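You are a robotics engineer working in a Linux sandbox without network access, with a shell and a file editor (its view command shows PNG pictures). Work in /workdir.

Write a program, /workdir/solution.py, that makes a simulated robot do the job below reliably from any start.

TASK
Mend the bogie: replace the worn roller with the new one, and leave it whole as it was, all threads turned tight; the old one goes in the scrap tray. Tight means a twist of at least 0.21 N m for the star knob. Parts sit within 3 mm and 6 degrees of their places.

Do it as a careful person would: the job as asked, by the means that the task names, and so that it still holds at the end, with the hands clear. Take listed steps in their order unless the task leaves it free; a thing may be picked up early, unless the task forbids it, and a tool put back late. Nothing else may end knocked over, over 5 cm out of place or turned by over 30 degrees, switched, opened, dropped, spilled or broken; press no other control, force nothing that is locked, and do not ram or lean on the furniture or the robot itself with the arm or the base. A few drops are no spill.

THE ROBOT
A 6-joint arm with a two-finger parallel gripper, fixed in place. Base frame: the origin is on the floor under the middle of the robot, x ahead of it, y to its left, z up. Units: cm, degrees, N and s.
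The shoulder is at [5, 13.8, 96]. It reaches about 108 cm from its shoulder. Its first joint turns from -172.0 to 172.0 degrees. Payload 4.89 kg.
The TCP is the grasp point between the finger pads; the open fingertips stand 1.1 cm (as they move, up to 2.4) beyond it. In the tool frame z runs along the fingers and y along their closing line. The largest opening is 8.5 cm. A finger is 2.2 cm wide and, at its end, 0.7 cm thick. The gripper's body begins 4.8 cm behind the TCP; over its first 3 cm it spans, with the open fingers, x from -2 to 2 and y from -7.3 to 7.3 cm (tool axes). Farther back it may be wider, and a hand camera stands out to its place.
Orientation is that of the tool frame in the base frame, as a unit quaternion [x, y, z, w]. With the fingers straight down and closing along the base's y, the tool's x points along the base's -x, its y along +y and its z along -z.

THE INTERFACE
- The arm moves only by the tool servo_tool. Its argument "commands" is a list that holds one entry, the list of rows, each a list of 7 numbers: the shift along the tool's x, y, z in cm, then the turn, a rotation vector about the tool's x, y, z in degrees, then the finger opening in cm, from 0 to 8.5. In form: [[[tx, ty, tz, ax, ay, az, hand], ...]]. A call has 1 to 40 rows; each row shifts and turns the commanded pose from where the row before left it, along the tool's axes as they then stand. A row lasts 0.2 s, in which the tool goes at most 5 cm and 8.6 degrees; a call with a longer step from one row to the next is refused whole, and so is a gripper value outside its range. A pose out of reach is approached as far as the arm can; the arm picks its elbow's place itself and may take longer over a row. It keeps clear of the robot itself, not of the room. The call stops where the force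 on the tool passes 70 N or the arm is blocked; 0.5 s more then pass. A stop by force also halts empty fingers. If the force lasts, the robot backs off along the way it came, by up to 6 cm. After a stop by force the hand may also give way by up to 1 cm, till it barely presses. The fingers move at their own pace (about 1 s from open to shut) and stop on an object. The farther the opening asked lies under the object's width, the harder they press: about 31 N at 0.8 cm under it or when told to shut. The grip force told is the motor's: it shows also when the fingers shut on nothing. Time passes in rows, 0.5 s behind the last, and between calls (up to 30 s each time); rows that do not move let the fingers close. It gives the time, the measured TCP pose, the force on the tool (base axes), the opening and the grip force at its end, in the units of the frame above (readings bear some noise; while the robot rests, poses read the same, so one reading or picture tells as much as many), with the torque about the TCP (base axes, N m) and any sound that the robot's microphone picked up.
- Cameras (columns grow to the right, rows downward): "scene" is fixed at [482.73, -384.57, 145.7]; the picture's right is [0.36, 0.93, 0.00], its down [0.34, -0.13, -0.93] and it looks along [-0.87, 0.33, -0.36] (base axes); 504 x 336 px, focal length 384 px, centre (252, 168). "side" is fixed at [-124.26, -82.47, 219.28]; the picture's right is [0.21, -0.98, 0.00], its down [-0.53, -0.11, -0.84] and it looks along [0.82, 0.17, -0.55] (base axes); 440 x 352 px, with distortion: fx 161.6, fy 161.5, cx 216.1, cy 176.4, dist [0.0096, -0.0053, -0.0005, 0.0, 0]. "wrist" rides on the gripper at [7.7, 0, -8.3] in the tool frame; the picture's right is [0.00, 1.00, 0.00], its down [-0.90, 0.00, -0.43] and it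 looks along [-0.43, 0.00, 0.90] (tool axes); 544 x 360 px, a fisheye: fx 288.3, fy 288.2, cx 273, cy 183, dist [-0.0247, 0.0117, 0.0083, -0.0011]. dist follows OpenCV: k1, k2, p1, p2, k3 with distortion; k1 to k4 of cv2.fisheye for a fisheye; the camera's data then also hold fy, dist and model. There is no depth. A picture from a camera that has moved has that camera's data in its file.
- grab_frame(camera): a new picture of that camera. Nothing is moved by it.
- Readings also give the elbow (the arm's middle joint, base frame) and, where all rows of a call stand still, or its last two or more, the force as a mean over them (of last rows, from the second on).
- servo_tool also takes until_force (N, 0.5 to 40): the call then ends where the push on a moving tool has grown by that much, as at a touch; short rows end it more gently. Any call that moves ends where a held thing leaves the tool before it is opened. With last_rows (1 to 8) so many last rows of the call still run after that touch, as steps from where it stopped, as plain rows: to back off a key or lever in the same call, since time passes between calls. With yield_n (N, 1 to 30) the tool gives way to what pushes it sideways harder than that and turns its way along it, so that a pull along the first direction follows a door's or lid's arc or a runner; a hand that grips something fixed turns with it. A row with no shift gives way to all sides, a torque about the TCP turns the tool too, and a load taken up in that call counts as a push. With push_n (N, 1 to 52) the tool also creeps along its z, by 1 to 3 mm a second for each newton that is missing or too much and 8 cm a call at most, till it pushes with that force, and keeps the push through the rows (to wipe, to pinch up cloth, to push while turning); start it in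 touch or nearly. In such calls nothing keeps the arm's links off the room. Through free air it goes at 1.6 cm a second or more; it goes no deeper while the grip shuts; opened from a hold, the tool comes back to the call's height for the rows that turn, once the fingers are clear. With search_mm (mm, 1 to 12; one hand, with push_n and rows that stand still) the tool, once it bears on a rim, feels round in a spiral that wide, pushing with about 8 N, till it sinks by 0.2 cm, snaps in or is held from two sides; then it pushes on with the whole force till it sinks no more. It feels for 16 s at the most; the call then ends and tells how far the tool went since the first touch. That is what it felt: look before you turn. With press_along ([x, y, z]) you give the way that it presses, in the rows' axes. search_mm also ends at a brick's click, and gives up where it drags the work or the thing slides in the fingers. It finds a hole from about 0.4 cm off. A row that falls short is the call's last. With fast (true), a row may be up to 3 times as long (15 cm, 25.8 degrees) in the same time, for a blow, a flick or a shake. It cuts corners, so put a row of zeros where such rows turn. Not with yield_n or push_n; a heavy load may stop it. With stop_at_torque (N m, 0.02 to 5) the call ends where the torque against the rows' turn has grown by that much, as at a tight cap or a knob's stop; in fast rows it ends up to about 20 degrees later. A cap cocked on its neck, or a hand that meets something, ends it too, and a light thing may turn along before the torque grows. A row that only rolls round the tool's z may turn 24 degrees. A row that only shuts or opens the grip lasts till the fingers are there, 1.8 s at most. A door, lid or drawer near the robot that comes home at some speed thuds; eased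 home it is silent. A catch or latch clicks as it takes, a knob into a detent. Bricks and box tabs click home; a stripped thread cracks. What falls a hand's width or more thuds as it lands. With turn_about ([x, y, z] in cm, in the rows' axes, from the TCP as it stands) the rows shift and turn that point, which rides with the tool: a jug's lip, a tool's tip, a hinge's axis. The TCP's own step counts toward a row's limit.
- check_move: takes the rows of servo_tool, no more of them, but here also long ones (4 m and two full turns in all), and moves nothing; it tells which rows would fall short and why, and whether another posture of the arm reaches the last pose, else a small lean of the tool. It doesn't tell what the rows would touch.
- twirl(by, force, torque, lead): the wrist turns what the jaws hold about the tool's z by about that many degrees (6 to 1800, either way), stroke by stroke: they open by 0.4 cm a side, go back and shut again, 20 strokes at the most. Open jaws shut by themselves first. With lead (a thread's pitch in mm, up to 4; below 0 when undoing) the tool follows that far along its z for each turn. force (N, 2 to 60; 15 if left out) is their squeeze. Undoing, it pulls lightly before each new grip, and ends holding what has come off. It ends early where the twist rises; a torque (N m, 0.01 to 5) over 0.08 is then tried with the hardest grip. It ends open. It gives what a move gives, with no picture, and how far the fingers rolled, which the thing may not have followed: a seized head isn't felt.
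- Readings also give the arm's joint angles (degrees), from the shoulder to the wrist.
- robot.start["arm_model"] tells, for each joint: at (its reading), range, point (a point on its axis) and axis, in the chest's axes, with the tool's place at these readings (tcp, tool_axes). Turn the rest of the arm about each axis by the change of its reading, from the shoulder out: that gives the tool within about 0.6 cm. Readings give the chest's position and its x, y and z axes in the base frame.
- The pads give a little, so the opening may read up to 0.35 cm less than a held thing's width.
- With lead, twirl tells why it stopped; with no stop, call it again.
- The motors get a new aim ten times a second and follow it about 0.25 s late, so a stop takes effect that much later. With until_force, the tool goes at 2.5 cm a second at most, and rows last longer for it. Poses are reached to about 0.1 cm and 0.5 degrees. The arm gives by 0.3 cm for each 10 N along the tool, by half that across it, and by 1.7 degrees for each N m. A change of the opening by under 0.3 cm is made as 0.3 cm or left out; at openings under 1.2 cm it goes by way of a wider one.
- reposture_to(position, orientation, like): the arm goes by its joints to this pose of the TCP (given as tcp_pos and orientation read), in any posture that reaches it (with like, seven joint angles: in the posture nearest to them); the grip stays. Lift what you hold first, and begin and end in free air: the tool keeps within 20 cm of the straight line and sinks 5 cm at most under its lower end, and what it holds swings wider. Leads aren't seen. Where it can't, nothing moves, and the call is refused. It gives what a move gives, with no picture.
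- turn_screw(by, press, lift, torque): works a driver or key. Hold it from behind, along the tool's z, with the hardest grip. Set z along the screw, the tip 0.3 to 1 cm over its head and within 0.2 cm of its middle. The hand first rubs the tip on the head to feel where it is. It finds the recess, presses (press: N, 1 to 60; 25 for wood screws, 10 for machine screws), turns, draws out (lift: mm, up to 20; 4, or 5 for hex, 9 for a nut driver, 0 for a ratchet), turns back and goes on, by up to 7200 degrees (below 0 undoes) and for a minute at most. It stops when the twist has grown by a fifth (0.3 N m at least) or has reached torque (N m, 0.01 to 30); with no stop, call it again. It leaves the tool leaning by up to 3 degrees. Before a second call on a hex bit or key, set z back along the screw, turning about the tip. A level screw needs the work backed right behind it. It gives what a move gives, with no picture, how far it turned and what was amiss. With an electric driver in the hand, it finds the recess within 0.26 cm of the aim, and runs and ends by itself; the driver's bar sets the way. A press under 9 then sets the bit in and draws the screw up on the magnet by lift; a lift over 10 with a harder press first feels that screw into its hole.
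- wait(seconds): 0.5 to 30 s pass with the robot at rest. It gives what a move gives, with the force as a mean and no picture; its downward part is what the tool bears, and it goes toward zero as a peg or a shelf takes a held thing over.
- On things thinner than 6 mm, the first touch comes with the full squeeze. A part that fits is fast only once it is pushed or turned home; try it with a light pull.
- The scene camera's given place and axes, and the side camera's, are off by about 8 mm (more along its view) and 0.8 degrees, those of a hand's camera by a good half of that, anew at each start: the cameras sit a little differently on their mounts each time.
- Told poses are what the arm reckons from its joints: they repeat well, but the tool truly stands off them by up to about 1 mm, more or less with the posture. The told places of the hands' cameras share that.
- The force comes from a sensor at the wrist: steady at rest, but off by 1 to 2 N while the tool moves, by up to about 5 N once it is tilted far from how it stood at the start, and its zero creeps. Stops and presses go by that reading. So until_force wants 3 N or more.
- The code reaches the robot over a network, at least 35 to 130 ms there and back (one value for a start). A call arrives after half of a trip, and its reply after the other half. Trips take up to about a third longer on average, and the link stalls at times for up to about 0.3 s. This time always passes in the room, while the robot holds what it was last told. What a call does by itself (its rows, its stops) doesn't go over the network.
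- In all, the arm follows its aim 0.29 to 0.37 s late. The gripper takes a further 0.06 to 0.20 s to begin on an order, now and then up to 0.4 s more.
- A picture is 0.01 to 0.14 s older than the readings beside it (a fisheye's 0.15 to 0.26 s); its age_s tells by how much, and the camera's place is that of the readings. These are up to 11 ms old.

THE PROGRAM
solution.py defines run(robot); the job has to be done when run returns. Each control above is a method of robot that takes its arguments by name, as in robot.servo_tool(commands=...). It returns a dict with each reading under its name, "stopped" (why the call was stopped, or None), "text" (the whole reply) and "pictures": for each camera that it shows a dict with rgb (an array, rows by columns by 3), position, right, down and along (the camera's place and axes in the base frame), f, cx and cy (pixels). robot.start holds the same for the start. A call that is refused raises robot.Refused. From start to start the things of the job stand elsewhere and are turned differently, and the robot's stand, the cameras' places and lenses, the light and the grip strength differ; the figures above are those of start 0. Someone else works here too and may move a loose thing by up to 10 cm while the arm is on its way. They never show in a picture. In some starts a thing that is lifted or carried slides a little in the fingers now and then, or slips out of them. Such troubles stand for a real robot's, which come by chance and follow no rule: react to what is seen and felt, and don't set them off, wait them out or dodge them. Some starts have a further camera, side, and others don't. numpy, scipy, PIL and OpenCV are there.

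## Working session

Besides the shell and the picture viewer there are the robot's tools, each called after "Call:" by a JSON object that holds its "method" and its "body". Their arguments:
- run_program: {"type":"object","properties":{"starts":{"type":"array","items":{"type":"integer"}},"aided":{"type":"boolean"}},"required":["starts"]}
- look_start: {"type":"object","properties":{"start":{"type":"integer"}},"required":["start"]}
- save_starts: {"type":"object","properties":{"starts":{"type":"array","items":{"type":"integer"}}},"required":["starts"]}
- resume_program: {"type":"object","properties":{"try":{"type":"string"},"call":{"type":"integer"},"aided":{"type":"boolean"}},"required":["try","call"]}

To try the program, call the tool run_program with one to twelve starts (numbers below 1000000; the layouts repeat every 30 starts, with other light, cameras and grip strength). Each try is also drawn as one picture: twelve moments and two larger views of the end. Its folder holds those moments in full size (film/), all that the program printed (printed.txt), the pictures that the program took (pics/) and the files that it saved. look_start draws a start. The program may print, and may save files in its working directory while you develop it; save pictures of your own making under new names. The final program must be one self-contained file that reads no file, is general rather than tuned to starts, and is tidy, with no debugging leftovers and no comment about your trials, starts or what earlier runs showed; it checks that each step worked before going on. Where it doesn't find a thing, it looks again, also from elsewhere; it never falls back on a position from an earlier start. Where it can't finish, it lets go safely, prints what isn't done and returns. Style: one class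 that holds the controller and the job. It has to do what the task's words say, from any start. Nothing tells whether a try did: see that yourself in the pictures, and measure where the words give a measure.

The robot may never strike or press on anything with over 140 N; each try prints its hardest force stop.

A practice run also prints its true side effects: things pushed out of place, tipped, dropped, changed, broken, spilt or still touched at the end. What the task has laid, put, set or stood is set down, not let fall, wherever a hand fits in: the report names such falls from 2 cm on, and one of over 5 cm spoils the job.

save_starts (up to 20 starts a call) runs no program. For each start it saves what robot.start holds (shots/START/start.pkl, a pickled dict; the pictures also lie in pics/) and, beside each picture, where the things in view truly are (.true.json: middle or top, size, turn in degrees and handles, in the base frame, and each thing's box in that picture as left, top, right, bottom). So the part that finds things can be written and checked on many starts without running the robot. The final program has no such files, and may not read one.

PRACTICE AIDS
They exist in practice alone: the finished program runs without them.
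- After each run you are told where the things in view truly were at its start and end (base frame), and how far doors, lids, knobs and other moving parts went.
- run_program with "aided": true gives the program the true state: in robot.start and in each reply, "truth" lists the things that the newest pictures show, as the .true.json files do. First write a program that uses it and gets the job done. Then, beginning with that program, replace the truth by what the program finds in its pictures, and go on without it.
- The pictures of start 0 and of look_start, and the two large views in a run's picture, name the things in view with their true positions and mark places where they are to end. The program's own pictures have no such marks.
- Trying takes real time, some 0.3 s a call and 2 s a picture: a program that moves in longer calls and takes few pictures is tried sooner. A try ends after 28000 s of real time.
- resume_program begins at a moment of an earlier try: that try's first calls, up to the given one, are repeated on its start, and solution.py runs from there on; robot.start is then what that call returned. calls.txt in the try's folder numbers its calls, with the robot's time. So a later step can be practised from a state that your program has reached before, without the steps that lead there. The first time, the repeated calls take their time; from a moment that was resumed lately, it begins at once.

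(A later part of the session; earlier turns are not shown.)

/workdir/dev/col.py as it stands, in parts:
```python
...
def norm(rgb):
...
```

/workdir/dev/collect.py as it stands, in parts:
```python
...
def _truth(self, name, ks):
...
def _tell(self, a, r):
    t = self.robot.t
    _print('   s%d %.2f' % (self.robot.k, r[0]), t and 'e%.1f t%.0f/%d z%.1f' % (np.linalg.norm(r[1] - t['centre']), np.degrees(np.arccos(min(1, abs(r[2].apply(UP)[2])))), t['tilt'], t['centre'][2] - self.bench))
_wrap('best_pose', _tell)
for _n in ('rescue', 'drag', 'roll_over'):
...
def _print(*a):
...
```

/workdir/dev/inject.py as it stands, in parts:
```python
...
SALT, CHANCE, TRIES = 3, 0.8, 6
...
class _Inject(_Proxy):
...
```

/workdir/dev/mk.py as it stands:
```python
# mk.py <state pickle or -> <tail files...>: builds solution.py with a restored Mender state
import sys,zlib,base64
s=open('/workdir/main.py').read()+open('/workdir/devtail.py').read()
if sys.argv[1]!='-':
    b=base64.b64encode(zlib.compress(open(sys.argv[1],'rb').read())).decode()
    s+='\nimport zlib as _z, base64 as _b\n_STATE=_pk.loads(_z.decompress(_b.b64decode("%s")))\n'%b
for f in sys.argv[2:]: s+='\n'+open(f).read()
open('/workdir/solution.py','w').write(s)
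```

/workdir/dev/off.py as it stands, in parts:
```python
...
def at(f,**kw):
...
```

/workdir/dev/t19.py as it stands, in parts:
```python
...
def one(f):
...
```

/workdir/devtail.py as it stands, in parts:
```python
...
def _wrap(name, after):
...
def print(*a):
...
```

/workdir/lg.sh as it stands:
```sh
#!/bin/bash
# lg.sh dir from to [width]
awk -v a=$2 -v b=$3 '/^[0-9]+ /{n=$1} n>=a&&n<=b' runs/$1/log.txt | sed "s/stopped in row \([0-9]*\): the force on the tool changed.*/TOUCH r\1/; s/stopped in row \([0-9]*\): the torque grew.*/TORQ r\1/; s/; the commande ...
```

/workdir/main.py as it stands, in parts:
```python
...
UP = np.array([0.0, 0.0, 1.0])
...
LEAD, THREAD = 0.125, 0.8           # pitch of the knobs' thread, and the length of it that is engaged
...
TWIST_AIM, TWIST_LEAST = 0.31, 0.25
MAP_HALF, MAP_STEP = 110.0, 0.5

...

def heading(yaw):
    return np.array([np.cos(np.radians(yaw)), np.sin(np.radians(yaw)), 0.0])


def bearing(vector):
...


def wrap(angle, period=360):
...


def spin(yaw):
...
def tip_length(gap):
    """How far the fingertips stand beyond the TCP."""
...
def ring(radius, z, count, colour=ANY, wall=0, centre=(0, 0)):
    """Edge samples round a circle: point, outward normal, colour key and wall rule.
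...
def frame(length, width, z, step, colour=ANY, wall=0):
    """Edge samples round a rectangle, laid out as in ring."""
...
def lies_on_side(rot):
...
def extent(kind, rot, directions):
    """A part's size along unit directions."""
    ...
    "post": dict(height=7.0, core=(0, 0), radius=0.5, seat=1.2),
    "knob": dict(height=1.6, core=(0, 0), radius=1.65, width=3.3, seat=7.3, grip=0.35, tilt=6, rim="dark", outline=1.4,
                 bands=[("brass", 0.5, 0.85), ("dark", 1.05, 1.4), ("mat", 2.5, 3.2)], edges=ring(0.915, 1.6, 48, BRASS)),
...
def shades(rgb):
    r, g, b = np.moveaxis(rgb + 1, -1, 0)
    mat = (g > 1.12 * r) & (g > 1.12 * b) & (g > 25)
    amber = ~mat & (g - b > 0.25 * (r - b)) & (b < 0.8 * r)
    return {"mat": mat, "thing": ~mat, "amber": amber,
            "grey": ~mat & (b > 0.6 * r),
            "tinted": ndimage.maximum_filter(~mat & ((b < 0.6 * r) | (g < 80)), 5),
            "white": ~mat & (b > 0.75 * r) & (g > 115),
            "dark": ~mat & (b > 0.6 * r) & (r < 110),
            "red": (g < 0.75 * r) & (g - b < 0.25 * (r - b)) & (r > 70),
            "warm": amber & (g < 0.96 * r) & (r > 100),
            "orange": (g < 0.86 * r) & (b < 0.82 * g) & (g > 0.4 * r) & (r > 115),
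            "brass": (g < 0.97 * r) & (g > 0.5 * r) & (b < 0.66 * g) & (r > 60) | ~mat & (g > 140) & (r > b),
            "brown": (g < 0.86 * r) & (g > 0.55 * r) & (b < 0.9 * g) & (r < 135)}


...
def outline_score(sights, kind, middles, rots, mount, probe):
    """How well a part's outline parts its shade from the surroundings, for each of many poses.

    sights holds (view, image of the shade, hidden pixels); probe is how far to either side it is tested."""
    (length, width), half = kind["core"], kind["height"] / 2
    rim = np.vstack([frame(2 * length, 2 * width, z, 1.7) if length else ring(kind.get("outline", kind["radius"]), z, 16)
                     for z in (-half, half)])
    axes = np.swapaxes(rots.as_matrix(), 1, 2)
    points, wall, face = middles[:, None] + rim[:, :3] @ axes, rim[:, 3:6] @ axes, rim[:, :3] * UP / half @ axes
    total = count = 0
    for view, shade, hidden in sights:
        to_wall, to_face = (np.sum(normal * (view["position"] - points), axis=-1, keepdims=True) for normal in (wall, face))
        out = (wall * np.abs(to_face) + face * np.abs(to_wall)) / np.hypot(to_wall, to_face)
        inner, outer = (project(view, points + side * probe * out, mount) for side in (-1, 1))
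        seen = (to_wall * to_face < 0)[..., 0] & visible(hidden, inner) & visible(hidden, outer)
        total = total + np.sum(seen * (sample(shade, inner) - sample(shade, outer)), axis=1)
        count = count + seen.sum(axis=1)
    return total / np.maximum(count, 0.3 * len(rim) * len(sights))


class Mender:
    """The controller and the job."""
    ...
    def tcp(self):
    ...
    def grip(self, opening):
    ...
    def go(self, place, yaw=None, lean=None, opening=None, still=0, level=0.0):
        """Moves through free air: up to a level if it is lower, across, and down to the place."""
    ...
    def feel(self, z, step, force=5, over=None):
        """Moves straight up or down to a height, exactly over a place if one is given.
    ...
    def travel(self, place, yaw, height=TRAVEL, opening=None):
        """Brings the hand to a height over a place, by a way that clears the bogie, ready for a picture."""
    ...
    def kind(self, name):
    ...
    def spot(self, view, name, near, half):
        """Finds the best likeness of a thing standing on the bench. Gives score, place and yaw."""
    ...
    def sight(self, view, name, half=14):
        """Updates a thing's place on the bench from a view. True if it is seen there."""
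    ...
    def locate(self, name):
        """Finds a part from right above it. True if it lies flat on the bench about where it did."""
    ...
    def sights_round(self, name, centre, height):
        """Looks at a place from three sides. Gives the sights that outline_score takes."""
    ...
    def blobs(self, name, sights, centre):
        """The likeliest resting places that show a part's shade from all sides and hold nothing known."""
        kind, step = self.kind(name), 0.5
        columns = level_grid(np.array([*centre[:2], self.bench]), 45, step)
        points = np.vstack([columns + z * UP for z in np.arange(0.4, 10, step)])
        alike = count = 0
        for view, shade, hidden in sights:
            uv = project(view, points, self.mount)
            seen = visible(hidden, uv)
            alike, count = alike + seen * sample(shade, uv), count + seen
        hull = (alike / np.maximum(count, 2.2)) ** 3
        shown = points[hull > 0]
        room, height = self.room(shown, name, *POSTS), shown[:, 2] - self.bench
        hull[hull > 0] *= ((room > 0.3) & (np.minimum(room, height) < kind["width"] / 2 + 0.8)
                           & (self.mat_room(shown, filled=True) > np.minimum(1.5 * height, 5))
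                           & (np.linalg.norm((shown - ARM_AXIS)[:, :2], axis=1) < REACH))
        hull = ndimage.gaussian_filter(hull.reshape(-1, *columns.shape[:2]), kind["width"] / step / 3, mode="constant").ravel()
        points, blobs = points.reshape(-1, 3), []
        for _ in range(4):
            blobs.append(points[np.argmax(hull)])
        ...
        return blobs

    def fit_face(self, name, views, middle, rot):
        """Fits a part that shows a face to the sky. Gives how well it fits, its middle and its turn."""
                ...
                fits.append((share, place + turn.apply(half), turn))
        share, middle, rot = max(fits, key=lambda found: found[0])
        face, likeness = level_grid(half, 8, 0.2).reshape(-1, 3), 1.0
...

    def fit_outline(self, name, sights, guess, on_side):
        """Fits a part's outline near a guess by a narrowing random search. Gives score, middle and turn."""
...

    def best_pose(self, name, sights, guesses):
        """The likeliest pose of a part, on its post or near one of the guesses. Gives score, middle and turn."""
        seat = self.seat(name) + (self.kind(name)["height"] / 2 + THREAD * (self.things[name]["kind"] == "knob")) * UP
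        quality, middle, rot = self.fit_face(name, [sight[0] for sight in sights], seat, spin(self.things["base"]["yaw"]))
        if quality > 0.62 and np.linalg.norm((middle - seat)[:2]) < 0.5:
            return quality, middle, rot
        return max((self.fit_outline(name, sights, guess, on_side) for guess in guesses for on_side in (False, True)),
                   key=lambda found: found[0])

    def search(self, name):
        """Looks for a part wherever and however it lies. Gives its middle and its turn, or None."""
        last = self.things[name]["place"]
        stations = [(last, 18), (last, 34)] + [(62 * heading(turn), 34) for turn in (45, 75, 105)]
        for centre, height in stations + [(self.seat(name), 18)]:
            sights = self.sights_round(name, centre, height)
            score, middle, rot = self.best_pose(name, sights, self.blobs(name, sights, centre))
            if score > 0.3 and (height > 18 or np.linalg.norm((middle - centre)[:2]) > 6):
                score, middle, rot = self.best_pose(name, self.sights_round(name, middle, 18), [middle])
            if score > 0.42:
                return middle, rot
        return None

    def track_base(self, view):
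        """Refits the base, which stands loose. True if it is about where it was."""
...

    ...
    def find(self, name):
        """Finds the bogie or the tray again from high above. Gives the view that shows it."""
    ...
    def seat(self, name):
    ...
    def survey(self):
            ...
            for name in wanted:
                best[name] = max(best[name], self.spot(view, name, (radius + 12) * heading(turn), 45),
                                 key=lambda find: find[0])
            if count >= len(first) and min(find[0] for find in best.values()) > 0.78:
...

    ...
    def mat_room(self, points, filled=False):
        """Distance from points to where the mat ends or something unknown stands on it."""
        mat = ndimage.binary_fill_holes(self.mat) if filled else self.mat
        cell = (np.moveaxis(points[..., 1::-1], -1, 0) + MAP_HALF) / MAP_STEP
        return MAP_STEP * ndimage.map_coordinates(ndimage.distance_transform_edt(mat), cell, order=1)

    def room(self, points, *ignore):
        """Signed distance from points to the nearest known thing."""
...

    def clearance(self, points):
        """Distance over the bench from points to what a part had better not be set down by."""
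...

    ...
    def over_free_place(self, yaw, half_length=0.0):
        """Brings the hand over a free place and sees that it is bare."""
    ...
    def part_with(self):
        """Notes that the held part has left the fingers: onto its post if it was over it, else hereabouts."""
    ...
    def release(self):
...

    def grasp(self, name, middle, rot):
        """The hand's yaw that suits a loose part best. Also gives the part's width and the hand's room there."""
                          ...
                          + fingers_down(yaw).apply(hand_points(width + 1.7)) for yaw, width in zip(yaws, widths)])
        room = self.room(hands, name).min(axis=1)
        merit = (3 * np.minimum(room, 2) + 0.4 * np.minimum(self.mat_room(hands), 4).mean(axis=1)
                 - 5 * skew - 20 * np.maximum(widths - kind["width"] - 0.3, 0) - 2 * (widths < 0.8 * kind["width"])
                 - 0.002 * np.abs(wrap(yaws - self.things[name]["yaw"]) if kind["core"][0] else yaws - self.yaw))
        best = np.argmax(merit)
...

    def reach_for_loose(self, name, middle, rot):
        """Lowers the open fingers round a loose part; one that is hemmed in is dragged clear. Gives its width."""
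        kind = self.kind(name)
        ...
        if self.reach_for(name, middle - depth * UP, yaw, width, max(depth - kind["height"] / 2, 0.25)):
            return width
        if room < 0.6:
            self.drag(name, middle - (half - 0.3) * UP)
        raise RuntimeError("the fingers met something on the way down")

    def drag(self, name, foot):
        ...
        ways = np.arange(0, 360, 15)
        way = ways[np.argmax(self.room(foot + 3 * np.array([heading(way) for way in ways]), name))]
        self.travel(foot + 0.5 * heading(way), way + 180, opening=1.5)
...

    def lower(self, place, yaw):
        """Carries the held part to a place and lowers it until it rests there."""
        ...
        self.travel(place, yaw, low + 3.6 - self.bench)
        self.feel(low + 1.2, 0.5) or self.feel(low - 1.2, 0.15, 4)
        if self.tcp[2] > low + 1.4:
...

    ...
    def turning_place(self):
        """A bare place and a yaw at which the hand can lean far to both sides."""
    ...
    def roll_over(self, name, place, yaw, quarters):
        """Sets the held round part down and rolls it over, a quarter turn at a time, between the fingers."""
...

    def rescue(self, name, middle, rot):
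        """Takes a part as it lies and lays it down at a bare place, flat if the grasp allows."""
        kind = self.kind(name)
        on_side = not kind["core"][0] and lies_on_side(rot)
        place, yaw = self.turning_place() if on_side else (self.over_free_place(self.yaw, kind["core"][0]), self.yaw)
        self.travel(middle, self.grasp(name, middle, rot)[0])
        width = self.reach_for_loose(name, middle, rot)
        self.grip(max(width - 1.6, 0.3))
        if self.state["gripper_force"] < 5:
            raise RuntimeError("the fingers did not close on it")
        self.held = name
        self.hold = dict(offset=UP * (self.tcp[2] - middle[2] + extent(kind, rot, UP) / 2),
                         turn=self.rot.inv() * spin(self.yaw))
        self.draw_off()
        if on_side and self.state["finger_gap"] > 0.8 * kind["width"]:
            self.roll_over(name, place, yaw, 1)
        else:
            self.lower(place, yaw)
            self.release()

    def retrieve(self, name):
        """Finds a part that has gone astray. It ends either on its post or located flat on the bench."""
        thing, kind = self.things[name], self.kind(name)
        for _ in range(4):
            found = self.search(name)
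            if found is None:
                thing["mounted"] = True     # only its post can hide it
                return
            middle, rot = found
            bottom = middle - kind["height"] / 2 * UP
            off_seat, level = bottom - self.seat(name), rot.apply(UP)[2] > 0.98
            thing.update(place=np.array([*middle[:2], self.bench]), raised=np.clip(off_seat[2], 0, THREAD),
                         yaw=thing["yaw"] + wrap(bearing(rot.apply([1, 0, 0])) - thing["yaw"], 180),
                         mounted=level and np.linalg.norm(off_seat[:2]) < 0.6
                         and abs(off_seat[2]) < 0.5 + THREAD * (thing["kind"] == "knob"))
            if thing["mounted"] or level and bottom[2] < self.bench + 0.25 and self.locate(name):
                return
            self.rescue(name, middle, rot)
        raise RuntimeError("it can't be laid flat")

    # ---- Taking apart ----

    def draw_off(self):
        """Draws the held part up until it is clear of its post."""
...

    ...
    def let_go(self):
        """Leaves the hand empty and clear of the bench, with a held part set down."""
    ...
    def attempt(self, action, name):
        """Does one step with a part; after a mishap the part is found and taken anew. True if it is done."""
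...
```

View /workdir/pics/m.png

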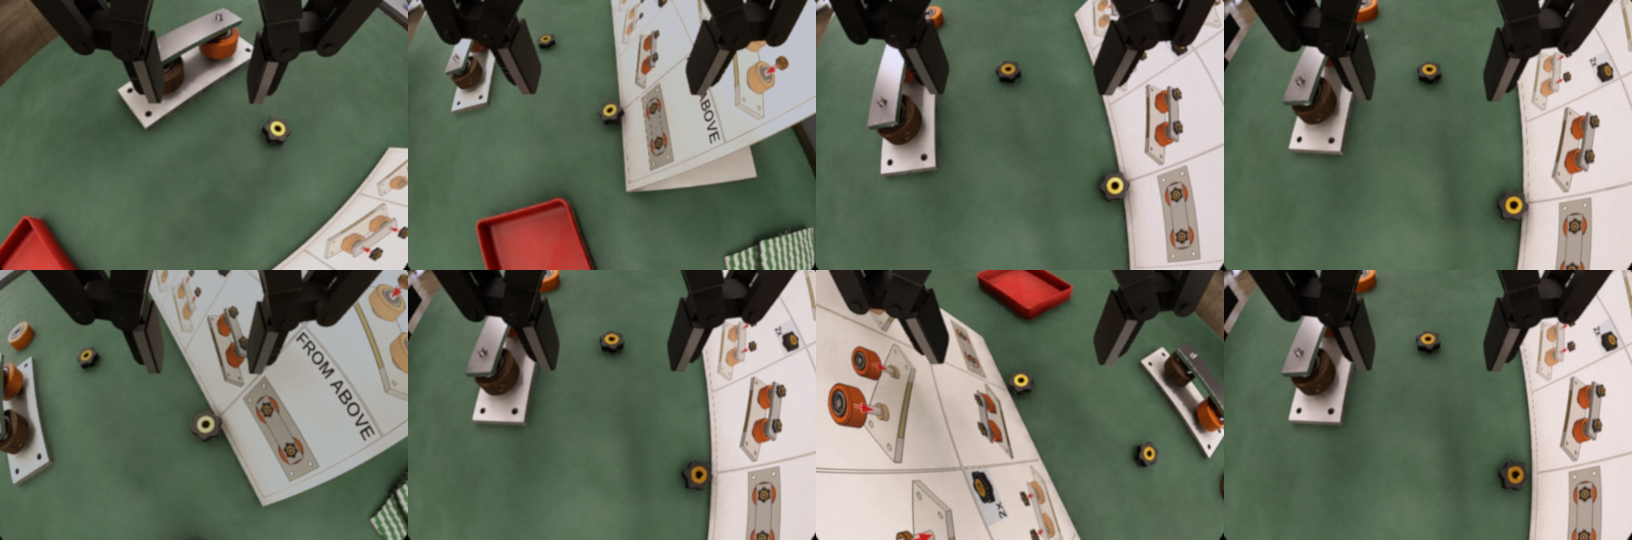

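```bash
cd /workdir; f() { ./lg.sh $1 $2 $3 150 | grep -v "PIC\|sights_round\|fit \|let_go\|held: " | grep -v truth; }; f 022_start95 466 506;  awk '/^[0-9]+ /{n=$1} n>=466&&n<=530' runs/022_start95/log.txt | grep -o "star knob \[[^;]*t[0-9]*" | uniq | head -20
```

```text
466 t 1015.3 twist<start_thread<screw_on {'push_n': 3,'stop_at_torque': 0.15,'turn_about': [-0.13361515665590823,0.010299434663503115,0.0]} p [14.07,5
467 t 1017.1 feel<threaded<start_thread<screw_on {uf: 5} p [14.07,50.8,84.47] tilt [0.2,-0.3] j6 164.9 F [-1.3,-0.6,-1.2] Tz 0.0 gap 3.16 gf 34.9  
468 t 1018.4 feel<draw_off<start_thread<screw_on {uf: 9} p [14.06,50.78,85.94] tilt [0.2,-0.3] j6 164.9 F [-0.6,0.1,-0.8] Tz -0.01 gap 3.16 gf 35.1  
469 t 1021.2 go<travel<hover<line_up  p [14.16,50.73,85.92] tilt [0.0,0.2] j6 72.8 F [-1.2,-0.1,-0.3] Tz 0.01 gap 3.16 gf 34.9  
      check_hold True [-0.094,-0.022,2.816] [0.0,0.0,0.1]
471 t 1024.4 go<line_up<start_thread<screw_on  p [14.15,50.72,85.93] tilt [-0.0,0.1] j6 -165.0 F [-1.3,0.4,-1.1] Tz 0.0 gap 3.16 gf 34.8  
472 t 1027.9 feel<start_thread<screw_on {uf: 4} p [14.13,50.75,84.55] tilt [-0.0,0.1] j6 -164.9 F [-0.9,0.2,0.1] Tz 0.02 gap 3.16 gf 35.2  
473 t 1029.3 feel<draw_off<start_thread<screw_on {uf: 9} p [14.13,50.72,85.88] tilt [-0.0,0.1] j6 -164.9 F [-1.0,-0.9,-0.4] Tz -0.04 gap 3.16 gf 35.1 
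474 t 1031.7 go<travel<over_free_place<turning_place  p [26.22,61.75,89.05] tilt [0.3,-0.1] j6 -91.0 F [-1.7,-0.6,-0.8] Tz -0.02 gap 3.16 gf 35.0  
476 t 1033.8 go<travel<lower<roll_over  p [27.14,61.12,80.42] tilt [-0.3,-0.2] j6 -92.2 F [-1.1,-0.5,-0.9] Tz 0.02 gap 3.16 gf 35.1  
477 t 1035.5 feel<lower<roll_over<start_thread {uf: 5} p [27.14,61.15,78.03] tilt [-0.4,-0.2] j6 -92.2 F [-0.7,-0.7,-0.8] Tz 0.01 gap 3.16 gf 35.2  
478 t 1038.3 feel<lower<roll_over<start_thread {uf: 4} p [27.18,61.15,76.77] tilt [-0.3,-0.2] j6 -92.2 F [-1.3,-0.8,0.7] Tz 0.01 gap 3.16 gf 34.8 TOUC
479 t 1040.1 go<roll_over<start_thread<screw_on  p [28.16,60.5,77.1] tilt [-28.6,16.1] j6 -108.7 F [-1.3,0.4,0.3] Tz -0.07 gap 4.28 gf 0.1  
480 t 1041.4 feel<roll_over<start_thread<screw_on {uf: 4} p [28.18,60.49,76.71] tilt [-28.7,16.1] j6 -108.8 F [-1.6,0.4,-0.2] Tz -0.1 gap 4.28 gf 0.1 
481 t 1043.0 grip<roll_over<start_thread<screw_on  p [28.18,60.49,76.71] tilt [-28.7,16.1] j6 -108.7 F [-1.3,0.4,0.1] Tz -0.09 gap 3.16 gf 36.1  
482 t 1045.9 go<roll_over<start_thread<screw_on  p [25.54,62.03,78.47] tilt [41.1,-22.9] j6 -62.5 F [-0.6,-0.6,0.7] Tz 0.11 gap 3.16 gf 36.1  
483 t 1048.8 feel<roll_over<start_thread<screw_on {uf: 4} p [25.57,62.07,76.76] tilt [41.0,-22.9] j6 -62.5 F [-0.2,-0.1,0.3] Tz 0.09 gap 3.16 gf 36.0 
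484 t 1051.1 go<roll_over<start_thread<screw_on  p [28.3,60.43,78.06] tilt [-28.5,15.9] j6 -108.9 F [-1.1,-0.9,-0.9] Tz -0.19 gap 4.36 gf 0.1  
485 t 1052.7 feel<roll_over<start_thread<screw_on {uf: 4} p [28.27,60.46,77.43] tilt [-28.8,15.9] j6 -109.0 F [-1.5,0.1,-0.4] Tz -0.09 gap 4.36 gf 0.1
486 t 1054.0 grip<roll_over<start_thread<screw_on  p [28.27,60.46,77.44] tilt [-28.8,15.9] j6 -109.0 F [-1.7,0.0,0.0] Tz -0.11 gap 3.16 gf 32.6  
487 t 1056.8 go<roll_over<start_thread<screw_on  p [25.51,62.07,78.47] tilt [40.7,-23.1] j6 -62.2 F [0.3,-0.5,0.6] Tz 0.07 gap 2.24 gf 0.0 stopped in 
488 t 1060.3 feel<roll_over<start_thread<screw_on {uf: 4} p [25.51,62.07,76.25] tilt [40.7,-23.2] j6 -62.1 F [-0.9,-1.2,0.3] Tz 0.18 gap 2.24 gf 0.1 T
489 t 1061.6 grip<roll_over<start_thread<screw_on  p [25.51,62.07,76.25] tilt [40.7,-23.2] j6 -62.2 F [-0.4,-0.9,-0.4] Tz 0.16 gap 4.96 gf 0.0  
PRINT first knob: it was upside down
492 t 1066.5 go<travel<locate<screw_on  p [27.03,61.16,89.03] tilt [0.1,0.1] j6 -91.9 F [-1.2,-0.4,0.1] Tz 0.0 gap 5.04 gf 0.1  
      spot first knob 0.93 [22.795,62.407,74.027] 0
494 t 1068.4 go<travel<locate<screw_on  p [22.76,62.43,89.01] tilt [-0.3,0.3] j6 -88.2 F [-0.4,-1.3,-0.2] Tz 0.0 gap 5.04 gf 0.0  
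      spot first knob 0.95 [22.844,62.448,74.027] 0
496 t 1070.2 go<reach_for<reach_for_loose<screw_on  p [22.78,62.49,88.98] tilt [-0.2,-0.3] j6 -88.0 F [-1.3,-1.3,0.1] Tz 0.0 gap 5.04 gf 0.1  
497 t 1076.2 feel<reach_for<reach_for_loose<screw_on {uf: 5} p [22.71,62.39,76.72] tilt [-0.2,-0.3] j6 -88.0 F [-0.3,-0.2,0.6] Tz 0.01 gap 5.04 gf 0.0
498 t 1077.7 grip<close_on<screw_on  p [22.71,62.39,76.73] tilt [-0.2,-0.3] j6 -88.0 F [-0.4,-0.1,0.8] Tz 0.0 gap 3.25 gf 36.2  
      hold [0.0,-0.009,2.703] seen [-0.094,-0.002,1.272]
500 t 1081.5 go<travel<hover<line_up  p [14.07,50.63,85.84] tilt [0.0,0.0] j6 72.9 F [-0.3,-0.3,0.0] Tz 0.01 gap 3.16 gf 33.1  
      check_hold True [-0.034,-0.033,2.675] [-0.0,-0.0,-0.0]
502 t 1084.7 go<line_up<start_thread<screw_on  p [14.07,50.65,85.79] tilt [0.0,0.3] j6 -164.8 F [-0.9,-0.4,-0.3] Tz 0.0 gap 3.16 gf 33.1  
503 t 1088.2 feel<start_thread<screw_on {uf: 4} p [14.15,50.73,84.39] tilt [0.0,0.3] j6 -164.9 F [-1.4,-0.6,-0.3] Tz 0.0 gap 3.16 gf 33.4  
504 t 1089.6 feel<draw_off<start_thread<screw_on {uf: 9} p [14.15,50.72,85.78] tilt [0.0,0.3] j6 -164.9 F [-0.9,-0.9,-1.2] Tz -0.03 gap 3.16 gf 33.9  
505 t 1092.0 go<travel<over_free_place<turning_place  p [26.25,61.67,89.04] tilt [0.2,-0.3] j6 -91.0 F [-1.1,-1.1,-0.3] Tz -0.02 gap 3.16 gf 34.5  
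star knob [14.2, 50.8, 84.0] y-82 t180
star knob [26.3, 61.8, 87.1] y76 t179
star knob [22.8, 62.5, 74.8] y116 t180
star knob [23.3, 49.6, 82.1] y-125 t0
star knob [22.8, 62.5, 74.8] y116 t180
star knob [23.3, 49.6, 82.1] y-125 t0
star knob [22.7, 62.4, 74.8] y116 t180
star knob [14.2, 50.7, 83.9] y-52 t180
star knob [26.3, 61.7, 87.1] y106 t180
star knob [27.4, 61.0, 74.8] y16 t0
star knob [23.3, 49.6, 82.1] y-125 t0
star knob [27.4, 61.0, 74.8] y16 t0
star knob [23.3, 49.6, 82.1] y-125 t0
star knob [14.1, 50.8, 83.8] y-142 t0
```

```bash
cd /workdir; python3 - <<'E'
s=open('main.py').read()
s=s.replace('''    rim = np.vstack([frame(2 * length, 2 * width, z, 1.7) if length else ring(kind.get("outline", kind["radius"]), z, 16)
                     for z in (-half, half)])
    axes = np.swapaxes(rots.as_matrix(), 1, 2)
    points, wall, face = middles[:, None] + rim[:, :3] @ axes, rim[:, 3:6] @ axes, rim[:, :3] * UP / half @ axes
''','''    radius, hub = kind.get("body", (kind["radius"], 0))
    rim = np.vstack([frame(2 * length, 2 * width, z, 1.7) if length else ring(radius, z, 16) for z in (hub - half, half)])
    axes = np.swapaxes(rots.as_matrix(), 1, 2)
    points, wall, face = middles[:, None] + rim[:, :3] @ axes, rim[:, 3:6] @ axes, np.sign(rim[:, :3]) * UP @ axes
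''').replace('rim="dark", outline=1.4','rim="black", body=(1.48, 0.4)')
s=s.replace('''            "red": (g''','''            "black": ~mat & (r < BL) | BR * (amber & (g > 0.62 * r) & (b < 0.6 * g)),
            "red": (g''').replace("MAP_HALF, MAP_STEP =","BL, BR = 80, False\nMAP_HALF, MAP_STEP =")
s=s.replace('''        """Distance from points to where the mat ends or something unknown stands on it."""
        mat = ndimage.binary_fill_holes(self.mat) if filled else self.mat
        cell = (np.moveaxis(points[..., 1::-1], -1, 0) + MAP_HALF) / MAP_STEP
        return MAP_STEP * ndimage.map_coordinates(ndimage.distance_transform_edt(mat), cell, order=1)
''','''        """Signed distance from points to where the mat ends or something unknown stands on it."""
        mat = ndimage.binary_fill_holes(self.mat) if filled else self.mat
        distance = MAP_STEP * (ndimage.distance_transform_edt(mat) - ndimage.distance_transform_edt(~mat))
        return ndimage.map_coordinates(distance, (np.moveaxis(points[..., 1::-1], -1, 0) + MAP_HALF) / MAP_STEP, order=1)
''')
s=s.replace("> np.minimum(1.5 * height, 5))","> np.minimum(1.5 * (height - 1.5), 5))")
s=s.replace('''    def clearance(self, points):''','''    def elbow_room(self, points, name):
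        """Signed distance from points to all but one part; what is unknown is taken to slope back."""
        return np.minimum(self.room(points, name), self.mat_room(points) + 0.4 * (points[..., 2] - self.bench))

    def clearance(self, points):''')
s=s.replace('''        room = self.room(hands, name).min(axis=1)
        merit = (3 * np.minimum(room, 2) + 0.4 * np.minimum(self.mat_room(hands), 4).mean(axis=1)
                 - 5 * skew - 20 * np.maximum(widths - kind["width"] - 0.3, 0) - 2 * (widths < 0.8 * kind["width"])
''','''        room = self.elbow_room(hands, name).min(axis=1)
        merit = (3 * np.minimum(room, 2) - 5 * skew
                 - 20 * np.maximum(widths - kind["width"] - 0.3, 0) - 2 * (widths < 0.8 * kind["width"])
''')
s=s.replace("np.argmax(self.room(foot + 3","np.argmax(self.elbow_room(foot + 3")
open('main.py','w').write(s)
E
cat > dev/t20.py <<'E'
from t19 import *
L=['022_start93/s071','022_start93/s074','022_start97/s021','022_start97/s027','022_start99/s079','022_start99/s085','022_start92/s021','022_start92/s024','022_start95/s024','022_start95/s031','022_start99/s066','021_start90/s018','021_start90/s096','022_start93/s083']
def job(a):
    main.BL,main.BR=a[0]; r=one('/workdir/runs/'+a[1]+'.pkl').split('|')
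    return '/'.join(x.split()[0] for x in r[1:-1])
if __name__=='__main__':
    from multiprocessing import Pool
    V=[(65,False),(80,False),(65,True),(80,True),(95,True)]
    R=Pool(2).map(job,[(v,f) for f in L for v in V])
    for i,f in enumerate(L): print(f[9:],*['%-16s'%r for r in R[i*len(V):(i+1)*len(V)]])
E
cd dev; OMP_NUM_THREADS=1 python3 t20.py
```

```text
93/s071 0.40/0.17/X0.15  0.44/0.18/X0.24  0.44/0.21/X0.23  0.46/0.11/X0.24  0.46/X0.26      
93/s074 0.36/0.27/X0.18  0.37/0.28/X0.21  0.40/0.28/X0.18  0.40/0.29/X0.21  0.39/0.24/X0.23 
97/s021 0.46/0.27/X0.22  0.46/0.30/X0.30  0.46/0.23/X0.24  0.46/0.22/X0.30  0.45/0.17/X0.26 
97/s027 0.42/0.20/X0.15  0.42/0.23/X0.25  0.39/X0.15       0.40/0.22/X0.25  0.40/0.27/X0.26 
99/s079 0.39/0.32/X0.17  0.45/0.35/X0.23  0.43/0.32/X0.15  0.41/0.34/X0.19  0.40/0.34/X0.31 
99/s085 0.43/0.33/X0.16  0.47/0.39/X0.24  0.41/0.33/X0.16  0.46/0.38/X0.19  0.43/0.36/X0.32 
92/s021 0.42/0.32/X0.26  0.45/0.36/X0.29  0.55/0.40/X0.27  0.59/0.41/X0.29  X0.30           
92/s024 0.46/0.30/X0.37  0.66/0.37/X0.37  0.65/0.39/X0.36  0.73/0.43/X0.37  0.75/0.43/X0.32 
95/s024 0.57/0.31/X0.35  0.75/0.35/X0.30  0.62/0.37/X0.35  0.76/0.37/X0.30  0.77/0.38/X0.31 
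95/s031 X0.32            0.72/0.32/X0.31  0.58/0.35/X0.32  0.72/0.38/X0.31  0.73/0.38/X0.29 
99/s066 0.48/0.30/X0.19  0.74/0.35/X0.28  0.62/0.37/X0.19  0.77/0.41/X0.28  0.79/0.41/X0.28 
90/s018 0.50/0.34/X0.18  0.80/0.39/X0.23  0.58/0.38/X0.18  0.80/0.45/X0.23  0.81/0.45/X0.23 
90/s096 X0.16            X0.25            X0.16            X0.25            X0.31           
93/s083 X0.29            X0.28            X0.30            X0.27            X0.20           
```

```bash
cd /workdir; python3 - <<'E'
s=open('main.py').read()
s=s.replace("BL, BR = 80, False\n","").replace('''"black": ~mat & (r < BL) | BR * (amber & (g > 0.62 * r) & (b < 0.6 * g)),''','''"knob": ~mat & (r < 80) | amber & (g > 0.62 * r) & (b < 0.6 * g),''').replace('rim="black"','rim="knob"')
open('main.py','w').write(s)
E
grep "pose spacer" runs/022_start98/log.txt | head -9; cd dev;  OMP_NUM_THREADS=1 python3 t19.py 022_start98/s043 022_start98/s064
```

```text
      pose spacer 0.41 [-7.5, 60.46, 74.74] tilt 80
      pose spacer 0.36 [-7.29, 60.8, 75.31] tilt 86
      pose spacer 0.37 [-7.22, 60.96, 74.51] tilt 28
      pose spacer 0.39 [-7.26, 61.04, 75.94] tilt 68
      pose spacer 0.16 [54.44, 65.04, 76.22] tilt 64
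      pose spacer 0.27 [-7.39, 60.64, 75.22] tilt 73
      pose spacer 0.25 [-7.44, 60.69, 75.45] tilt 90
      pose spacer 0.42 [-7.08, 60.67, 75.17] tilt 82
      pose spacer 0.36 [-7.45, 60.95, 74.92] tilt 77
98/s043 spacer 18 None | X0.41 t80 [-8.0, 60.0, 75.0] | seat 0.12  7s
98/s064 spacer 18 None | X0.42 t82 [-7.0, 61.0, 75.0] | seat 0.00  7s
```

```bash
cd /workdir/dev; python3 - <<'E'
from off import *
m,v=at('/workdir/runs/022_start98/v043.pkl')
for n in ('first knob','second knob','plate','spacer'): print(n,m.things[n]['place'])
E
cd ..; grep -n "star knob \[-\|star knob \[[0-9]\.[0-9],6" runs/022_start98/log.txt | grep -o "^[0-9]*\|star knob \[[^]]*7[45]\.[0-9]\]" | paste -s -d' ' | cut -c1-600; grep -n "PRINT\|INJECT" runs/022_start98/log.txt | head -4
```

```text
first knob [-6.168 62.281 74.087]
second knob [16.808 79.296 74.087]
plate [ 5.796 52.32  74.087]
spacer [ 7.387 69.394 74.087]
117 star knob [-6.2, 62.2, 74.8] 135 star knob [-6.2, 62.2, 74.8] star knob [16.8, 79.3, 74.8] 146 star knob [-6.2, 62.2, 74.8] 154 star knob [-6.2, 62.2, 74.8] star knob [16.8, 79.3, 74.8] 164 star knob [-6.2, 62.2, 74.8] 167 star knob [-6.2, 62.2, 74.8] 172 star knob [-6.2, 62.2, 74.8] 178 star knob [-6.2, 62.2, 74.8] 193 star knob [-6.2, 62.2, 74.8] star knob [16.8, 79.3, 74.8] 265 star knob [-6.2, 62.2, 74.8] 271 star knob [-6.2, 62.2, 74.8] 295 star knob [-7.3, 60.9, 74.8] 298 star knob [-7.3, 60.9, 74.8] 302 star knob [-7.3, 60.9, 74.8] 305 star knob [-7.3, 60.9, 74.8] 308 star knob [-7.
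159:PRINT spacer: it slipped out of the fingers
199:INJECT worn roller near
200:PRINT worn roller: it slipped out of the fingers
276:INJECT spacer near
```

```bash
cd /workdir; python3 - <<'E'
s=open('main.py').read()
a=s.index('    def best_pose'); b=s.index('    def track_base')
s=s[:a]+'''    def best_pose(self, name, sights, guesses):
        """The likeliest pose of a part, on its post or near one of the guesses. Gives score, middle and turn."""
        middle, rot = self.seated_pose(name)
        quality, found, rot = self.fit_face(name, [sight[0] for sight in sights], middle, rot)
        finds = [self.fit_outline(name, sights, guess, on_side) for guess in guesses for on_side in (False, True)]
        return best_of([*finds, (quality - 0.15 - np.linalg.norm((found - middle)[:2]) / 5, found, rot)])

    def search(self, name):
        """Looks for a part wherever and however it lies. Gives the best likeness: score, middle and turn."""
        last, finds = self.things[name]["place"], []
        stations = [(last, 18), (last, 34), (self.seat(name), 18)] + [(62 * heading(turn), 34) for turn in (45, 75, 105)]
        for centre, height in stations:
            sights = self.sights_round(name, centre, height)
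            score, middle, rot = self.best_pose(name, sights, self.blobs(name, sights, centre))
            if score > 0.3 and (height > 18 or np.linalg.norm((middle - centre)[:2]) > 6):
                score, middle, rot = self.best_pose(name, self.sights_round(name, middle, 18), [middle])
            finds.append((score, middle, rot))
            if score > 0.5:
                break
        return best_of(finds)

'''+s[b:]
s=s.replace('''def heading(yaw):''','''def best_of(finds):
    """The one of several finds that has the highest score, which comes first in each."""
    return max(finds, key=lambda find: find[0])


def heading(yaw):''')
s=s.replace("max(fits, key=lambda found: found[0])","best_of(fits)")
s=s.replace('''                best[name] = max(best[name], self.spot(view, name, (radius + 12) * heading(turn), 45),
                                 key=lambda find: find[0])''','''                best[name] = best_of([best[name], self.spot(view, name, (radius + 12) * heading(turn), 45)])''')
s=s.replace('''    def grasp(self, name, middle, rot):''','''    def seated_pose(self, name):
        """The middle and turn of a part that has been let go on its post; a knob stays on top of the thread."""
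        height = self.kind(name)["height"] / 2 + THREAD * (self.things[name]["kind"] == "knob")
        return self.seat(name) + height * UP, spin(self.things["base"]["yaw"])

    def grasp(self, name, middle, rot):''')
a=s.index('    def rescue'); b=s.index('    # ---- Taking apart')
s=s[:a]+'''    def rescue(self, name, middle, rot):
        """Takes a part as it lies and lays it down flat at a bare place."""
        kind = self.kind(name)
        rolls = not kind["core"][0] and lies_on_side(rot)
        place, yaw = self.turning_place() if rolls else (self.over_free_place(self.yaw, kind["core"][0]), self.yaw)
        self.travel(middle, self.grasp(name, middle, rot)[0])
        self.reach_for_loose(name, middle, rot)
        self.grip(0.0)
        if self.state["finger_gap"] < 0.5 * kind["height"]:
            raise RuntimeError("the fingers did not close on it")
        by_faces = self.state["finger_gap"] < 0.7 * kind["width"]
        self.held = name
        self.hold = dict(offset=UP * (self.tcp[2] - middle[2] + extent(kind, rot, UP) / 2 + by_faces),
                         turn=self.rot.inv() * spin(self.yaw))
        self.draw_off()
        if rolls and not by_faces:
            return self.roll_over(name, place, yaw, 1)
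        self.lower(place, yaw)
        self.release()
        if by_faces:    # it stands on edge: a fingertip tips it over
            self.go(place + (0.7 * kind["width"] + tip_length(self.opening)) * UP)
            self.go(self.tcp + kind["width"] * heading(yaw + 90))

    def retrieve(self, name):
        """Finds a part that has gone astray. It ends either on its post or located flat on the bench."""
        thing, kind = self.things[name], self.kind(name)
        for _ in range(4):
            score, middle, rot = self.search(name)
            if score < 0.35:    # it is hardest to see at its post, so feel for it there
                middle, rot = self.seated_pose(name)
            bottom = middle - kind["height"] / 2 * UP
            off_seat, level = bottom - self.seat(name), rot.apply(UP)[2] > 0.98
            thing.update(place=np.array([*middle[:2], self.bench]), raised=np.clip(off_seat[2], 0, THREAD),
                         yaw=thing["yaw"] + wrap(bearing(rot.apply([1, 0, 0])) - thing["yaw"], 180),
                         mounted=level and name != "plate" and np.linalg.norm(off_seat[:2]) < 0.6)
            if thing["mounted"] or level and bottom[2] < self.bench + 0.25 and self.locate(name):
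                return
            self.rescue(name, middle, rot)
        raise RuntimeError("it can't be laid flat")

'''+s[b:]
s=s.replace('''one that is hemmed in is dragged clear. Gives its width."""''','''one that is hemmed in is dragged clear."""''').replace('''0.25)):
            return width
''','''0.25)):
            return
''')
s=s.replace("self.feel(low + 1.2, 0.5) or self.feel(low - 1.2, 0.15, 4)","self.feel(low + 1.2, 0.5) or self.feel(low - 3, 0.15, 4)")
open('main.py','w').write(s)
s=open('dev/collect.py').read()
s=s.replace("""_wrap('best_pose', _tell)""","""_wrap('search', _tell)""").replace("    t = self.robot.t\n","    t = _truth(self, a[0], range(self.robot.k, max(self.robot.k - 20, 0), -1))\n")
open('dev/collect.py','w').write(s)
E
cat > dev/res.py <<'E'


def run(robot):
    p = _Inject(robot); p.first = 99; m = Mender(p); p.m = m; m.__dict__.update(_STATE); m.part_with(); t0 = _time.time()
    m.let_go()
    try:
        for name, action in _STEPS: _print(name, m.attempt(getattr(m, action), name))
    except SystemExit: _print('gave up')
    except Exception: _print(_tb.format_exc()[-600:])
    _print('sim', m.state['time'], 'real %.0f' % (_time.time() - t0))
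E
cat > res.sh <<'E'
#!/bin/bash
# res.sh run state "[(name, action), ...]" [tries]
echo "_STEPS = $3; TRIES = ${4:-4}" > /tmp/steps.py
python3 dev/mk.py runs/$1/state$(printf %03d $2).pkl dev/inject.py dev/collect.py dev/res.py /tmp/steps.py
E
chmod +x res.sh; ./res.sh 022_start92 263 "[('plate','put_on')]"
```

```text
(no output)
```

Call:
{"method": "resume_program", "body": {"try": "022_start92", "call": 263, "aided": true}}

```text
start 92: the program ran to its end; ended at 827 s after 104 calls; force stops 0; side effects: none; picture: runs/023_start92/film.png
truly, at the start (base frame, cm): bogie base middle [46.6, 68.2, 78.1], turned 32.0 degrees; roller middle [42.7, 65.8, 77.8], turned 32.0 degrees; roller middle [22.7, 70.4, 75.5], turned 70.0 degrees; bridge plate middle [46.6, 68.2, 80.9], turned 32.0 degrees; star knob middle [42.7, 65.8, 82.1], turned 32.0 degrees; star knob middle [50.5, 70.7, 82.1], turned 32.0 degrees; worn roller middle [50.5, 70.7, 77.8], turned 32.0 degrees
truly, at the end (base frame, cm): bogie base middle [45.9, 69.4, 78.1], turned 31.0 degrees; roller middle [42.0, 67.0, 77.8], turned 31.0 degrees; roller middle [49.8, 71.8, 77.8], turned -125.0 degrees; bridge plate middle [46.0, 69.4, 80.9], turned 31.0 degrees; star knob middle [53.8, 56.2, 74.8], turned 136.0 degrees; star knob middle [46.5, 51.3, 74.8], turned -40.0 degrees; worn roller middle [68.4, 70.8, 75.9], turned -93.0 degrees; scrap tray middle [70.0, 72.2, 75.6], turned 3.0 degrees; leaflet middle [34.2, 97.0, 87.3], turned -6.0 degrees
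plate: the fingers did not close on it
   s25 0.29 e3.9 t87/66 z7.0
   rescue 56
   s29 0.59 e0.1 t2/0 z0.3
plate: it slipped out of the fingers
plate True
sim 827.0 real 474
```

```bash
cd /workdir; grep -B3 -A0 "PRINT plate: it slipped" runs/023_start92/log.txt | cut -c1-220; ./res.sh 022_start97 75 "[('second knob','park')]" 5
```

```text
      fit note_hold at [27.674, 78.304, 74.067] moved [0.104, -0.004, 0.0] turn [0.0, 0.0, -0.05] share 0.72
      hold [-0.119, 0.0, 2.502] seen [-0.15, -0.011, 1.824]
83 t 788.9 go<travel<hover<line_up  p [28.16, 77.96, 86.47] tilt [-0.3, -0.1] j6 58.8 F [-0.1, 0.2, -0.6] Tz -0.01 gap 2.52 gf 0.0 stopped in row 4: the held thing left the tool; the commanded pose is now the measured on
PRINT plate: it slipped out of the fingers
```

Call:
{"method": "resume_program", "body": {"try": "022_start97", "call": 75, "aided": true}}

```text
start 97: the program ran to its end; ended at 393 s after 91 calls; force stops 0; side effects: none; picture: runs/024_start97/film.png
truly, at the start (base frame, cm): bogie base middle [40.8, 55.4, 78.1], turned -49.0 degrees; roller middle [37.7, 58.8, 77.8], turned -49.0 degrees; roller middle [19.7, 63.3, 75.5], turned 128.0 degrees; bridge plate middle [40.8, 55.4, 80.9], turned -49.0 degrees; star knob middle [37.7, 58.8, 82.1], turned -49.0 degrees; star knob middle [43.8, 51.9, 82.1], turned -49.0 degrees; worn roller middle [43.8, 51.9, 77.8], turned -49.0 degrees; scrap top [60.0, 62.2, 74.4], turned 3.0 degrees; scrap tray middle [60.0, 62.2, 75.6], turned 3.0 degrees
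truly, at the end (base frame, cm): bogie base middle [40.9, 55.3, 78.1], turned -49.0 degrees; bronze spacer middle [37.9, 58.8, 75.7], turned -49.0 degrees; bronze spacer middle [37.9, 58.8, 79.8], turned -49.0 degrees; roller middle [37.9, 58.8, 77.8], turned -49.0 degrees; bronze spacer middle [43.9, 51.8, 75.7], turned -49.0 degrees; bronze spacer middle [43.9, 51.8, 79.8], turned -49.0 degrees; roller middle [19.7, 63.3, 75.5], turned 128.0 degrees; bridge plate middle [40.9, 55.3, 80.9], turned -49.0 degrees; star knob middle [30.9, 45.3, 74.8], turned 72.0 degrees; star knob middle [23.2, 54.8, 74.8], turned 102.0 degrees; worn roller middle [43.9, 51.8, 77.8], turned -49.0 degrees; leaflet middle [26.0, 91.3, 87.3], turned -9.0 degrees; scrap tray middle [60.0, 62.2, 75.6], turned 3.0 degrees
   s31 0.48 e0.2 t86/90 z2.6
   rescue 64
   drag 71
second knob: the fingers met something on the way down
second knob True
sim 393.2 real 338
```

```bash
cd /workdir; ./res.sh 022_start93 215 "[('plate','put_on'),('second knob','screw_on')]" 5
```

```text
(no output)
```

Call:
{"method": "resume_program", "body": {"try": "022_start93", "call": 215, "aided": true}}

```text
start 93: the program ran to its end; ended at 939 s after 235 calls; force stops 0; side effects: none; picture: runs/025_start93/film.png
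truly, at the start (base frame, cm): bogie base middle [41.6, 64.3, 78.1], turned 14.0 degrees; roller middle [37.2, 63.2, 77.8], turned 14.0 degrees; roller middle [20.4, 50.9, 75.5], turned 9.0 degrees; bridge plate middle [41.6, 64.3, 80.9], turned 14.0 degrees; star knob middle [37.2, 63.2, 82.1], turned 14.0 degrees; star knob middle [46.1, 65.4, 82.1], turned 14.0 degrees; worn roller middle [46.1, 65.4, 77.8], turned 14.0 degrees; scrap top [65.0, 57.2, 74.4], turned 3.0 degrees
truly, at the end (base frame, cm): bogie base middle [41.6, 64.3, 78.1], turned 14.0 degrees; roller middle [37.2, 63.2, 77.8], turned 14.0 degrees; roller middle [46.1, 65.5, 77.8], turned -78.0 degrees; bridge plate middle [41.7, 64.4, 80.9], turned 14.0 degrees; star knob middle [46.6, 51.4, 74.8], turned 131.0 degrees; star knob middle [46.1, 65.4, 82.1], turned 5.0 degrees; worn roller middle [64.9, 57.1, 75.9], turned -90.0 degrees; scrap top [65.0, 57.2, 74.4], turned 3.0 degrees; scrap tray middle [65.0, 57.2, 75.6], turned 3.0 degrees; leaflet middle [28.1, 86.5, 87.3], turned -13.0 degrees; work gloves middle [85.0, 84.9, 75.3], turned -14.0 degrees
plate True
   s40 0.47 e0.4 t89/90 z1.5
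   rescue 86
   drag 91
second knob: the fingers met something on the way down
   s74 0.46 e0.1 t87/90 z1.5
   rescue 163
   drag 168
second knob: the fingers met something on the way down
   s81 0.57 e0.4 t89/90 z1.5
   rescue 186
   s85 0.79 e0.2 t1/0 z0.7
second knob True
sim 938.6 real 828
```

```bash
cd /workdir; ./res.sh 022_start99 321 "[('first knob','screw_on')]" 5
```

```text
(no output)
```

Call:
{"method": "resume_program", "body": {"try": "022_start99", "call": 321, "aided": true}}

```text
start 99: the program ran to its end; ended at 845 s after 61 calls; force stops 0; side effects: none; picture: runs/026_start99/film.png
truly, at the start (base frame, cm): bogie base middle [34.8, 62.0, 78.1], turned 5.0 degrees; roller middle [30.2, 61.7, 77.8], turned 5.0 degrees; roller middle [2.3, 68.6, 75.5], turned 35.0 degrees; bridge plate middle [34.8, 62.0, 80.9], turned 5.0 degrees; star knob middle [30.2, 61.7, 82.1], turned 5.0 degrees; star knob middle [39.4, 62.4, 82.1], turned 5.0 degrees; worn roller middle [39.4, 62.4, 77.8], turned 5.0 degrees
truly, at the end (base frame, cm): bogie base middle [35.3, 62.3, 78.1], turned 4.0 degrees; roller middle [30.7, 62.0, 77.8], turned 4.0 degrees; roller middle [39.9, 62.6, 77.8], turned 176.0 degrees; bridge plate middle [35.4, 62.3, 80.9], turned 3.0 degrees; star knob middle [30.7, 62.0, 82.1], turned 80.0 degrees; star knob middle [39.9, 62.6, 82.1], turned -121.0 degrees; worn roller middle [60.1, 67.1, 75.9], turned -90.0 degrees; scrap tray middle [60.0, 67.2, 75.6], turned 3.0 degrees; leaflet middle [28.2, 96.7, 87.3], turned 10.0 degrees
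first knob: the fingers did not close on it
   s4 0.70 e0.1 t13/15 z8.2
   rescue 15
   s8 0.80 e0.1 t0/0 z0.7
first knob True
sim 844.6 real 298
```

```bash
cd /workdir; cp main.py dev/main_v5.py; cat > dev/quiet.py <<'E'

_TRUE = {'knob': 'star knob', 'spacer': 'bronze spacer', 'plate': 'bridge plate', 'roller': 'roller', 'worn': 'worn roller'}
E
cat main.py devtail.py dev/quiet.py dev/collect.py > solution.py; python3 -c "import ast;ast.parse(open('solution.py').read())"
```

```text
(no output)
```

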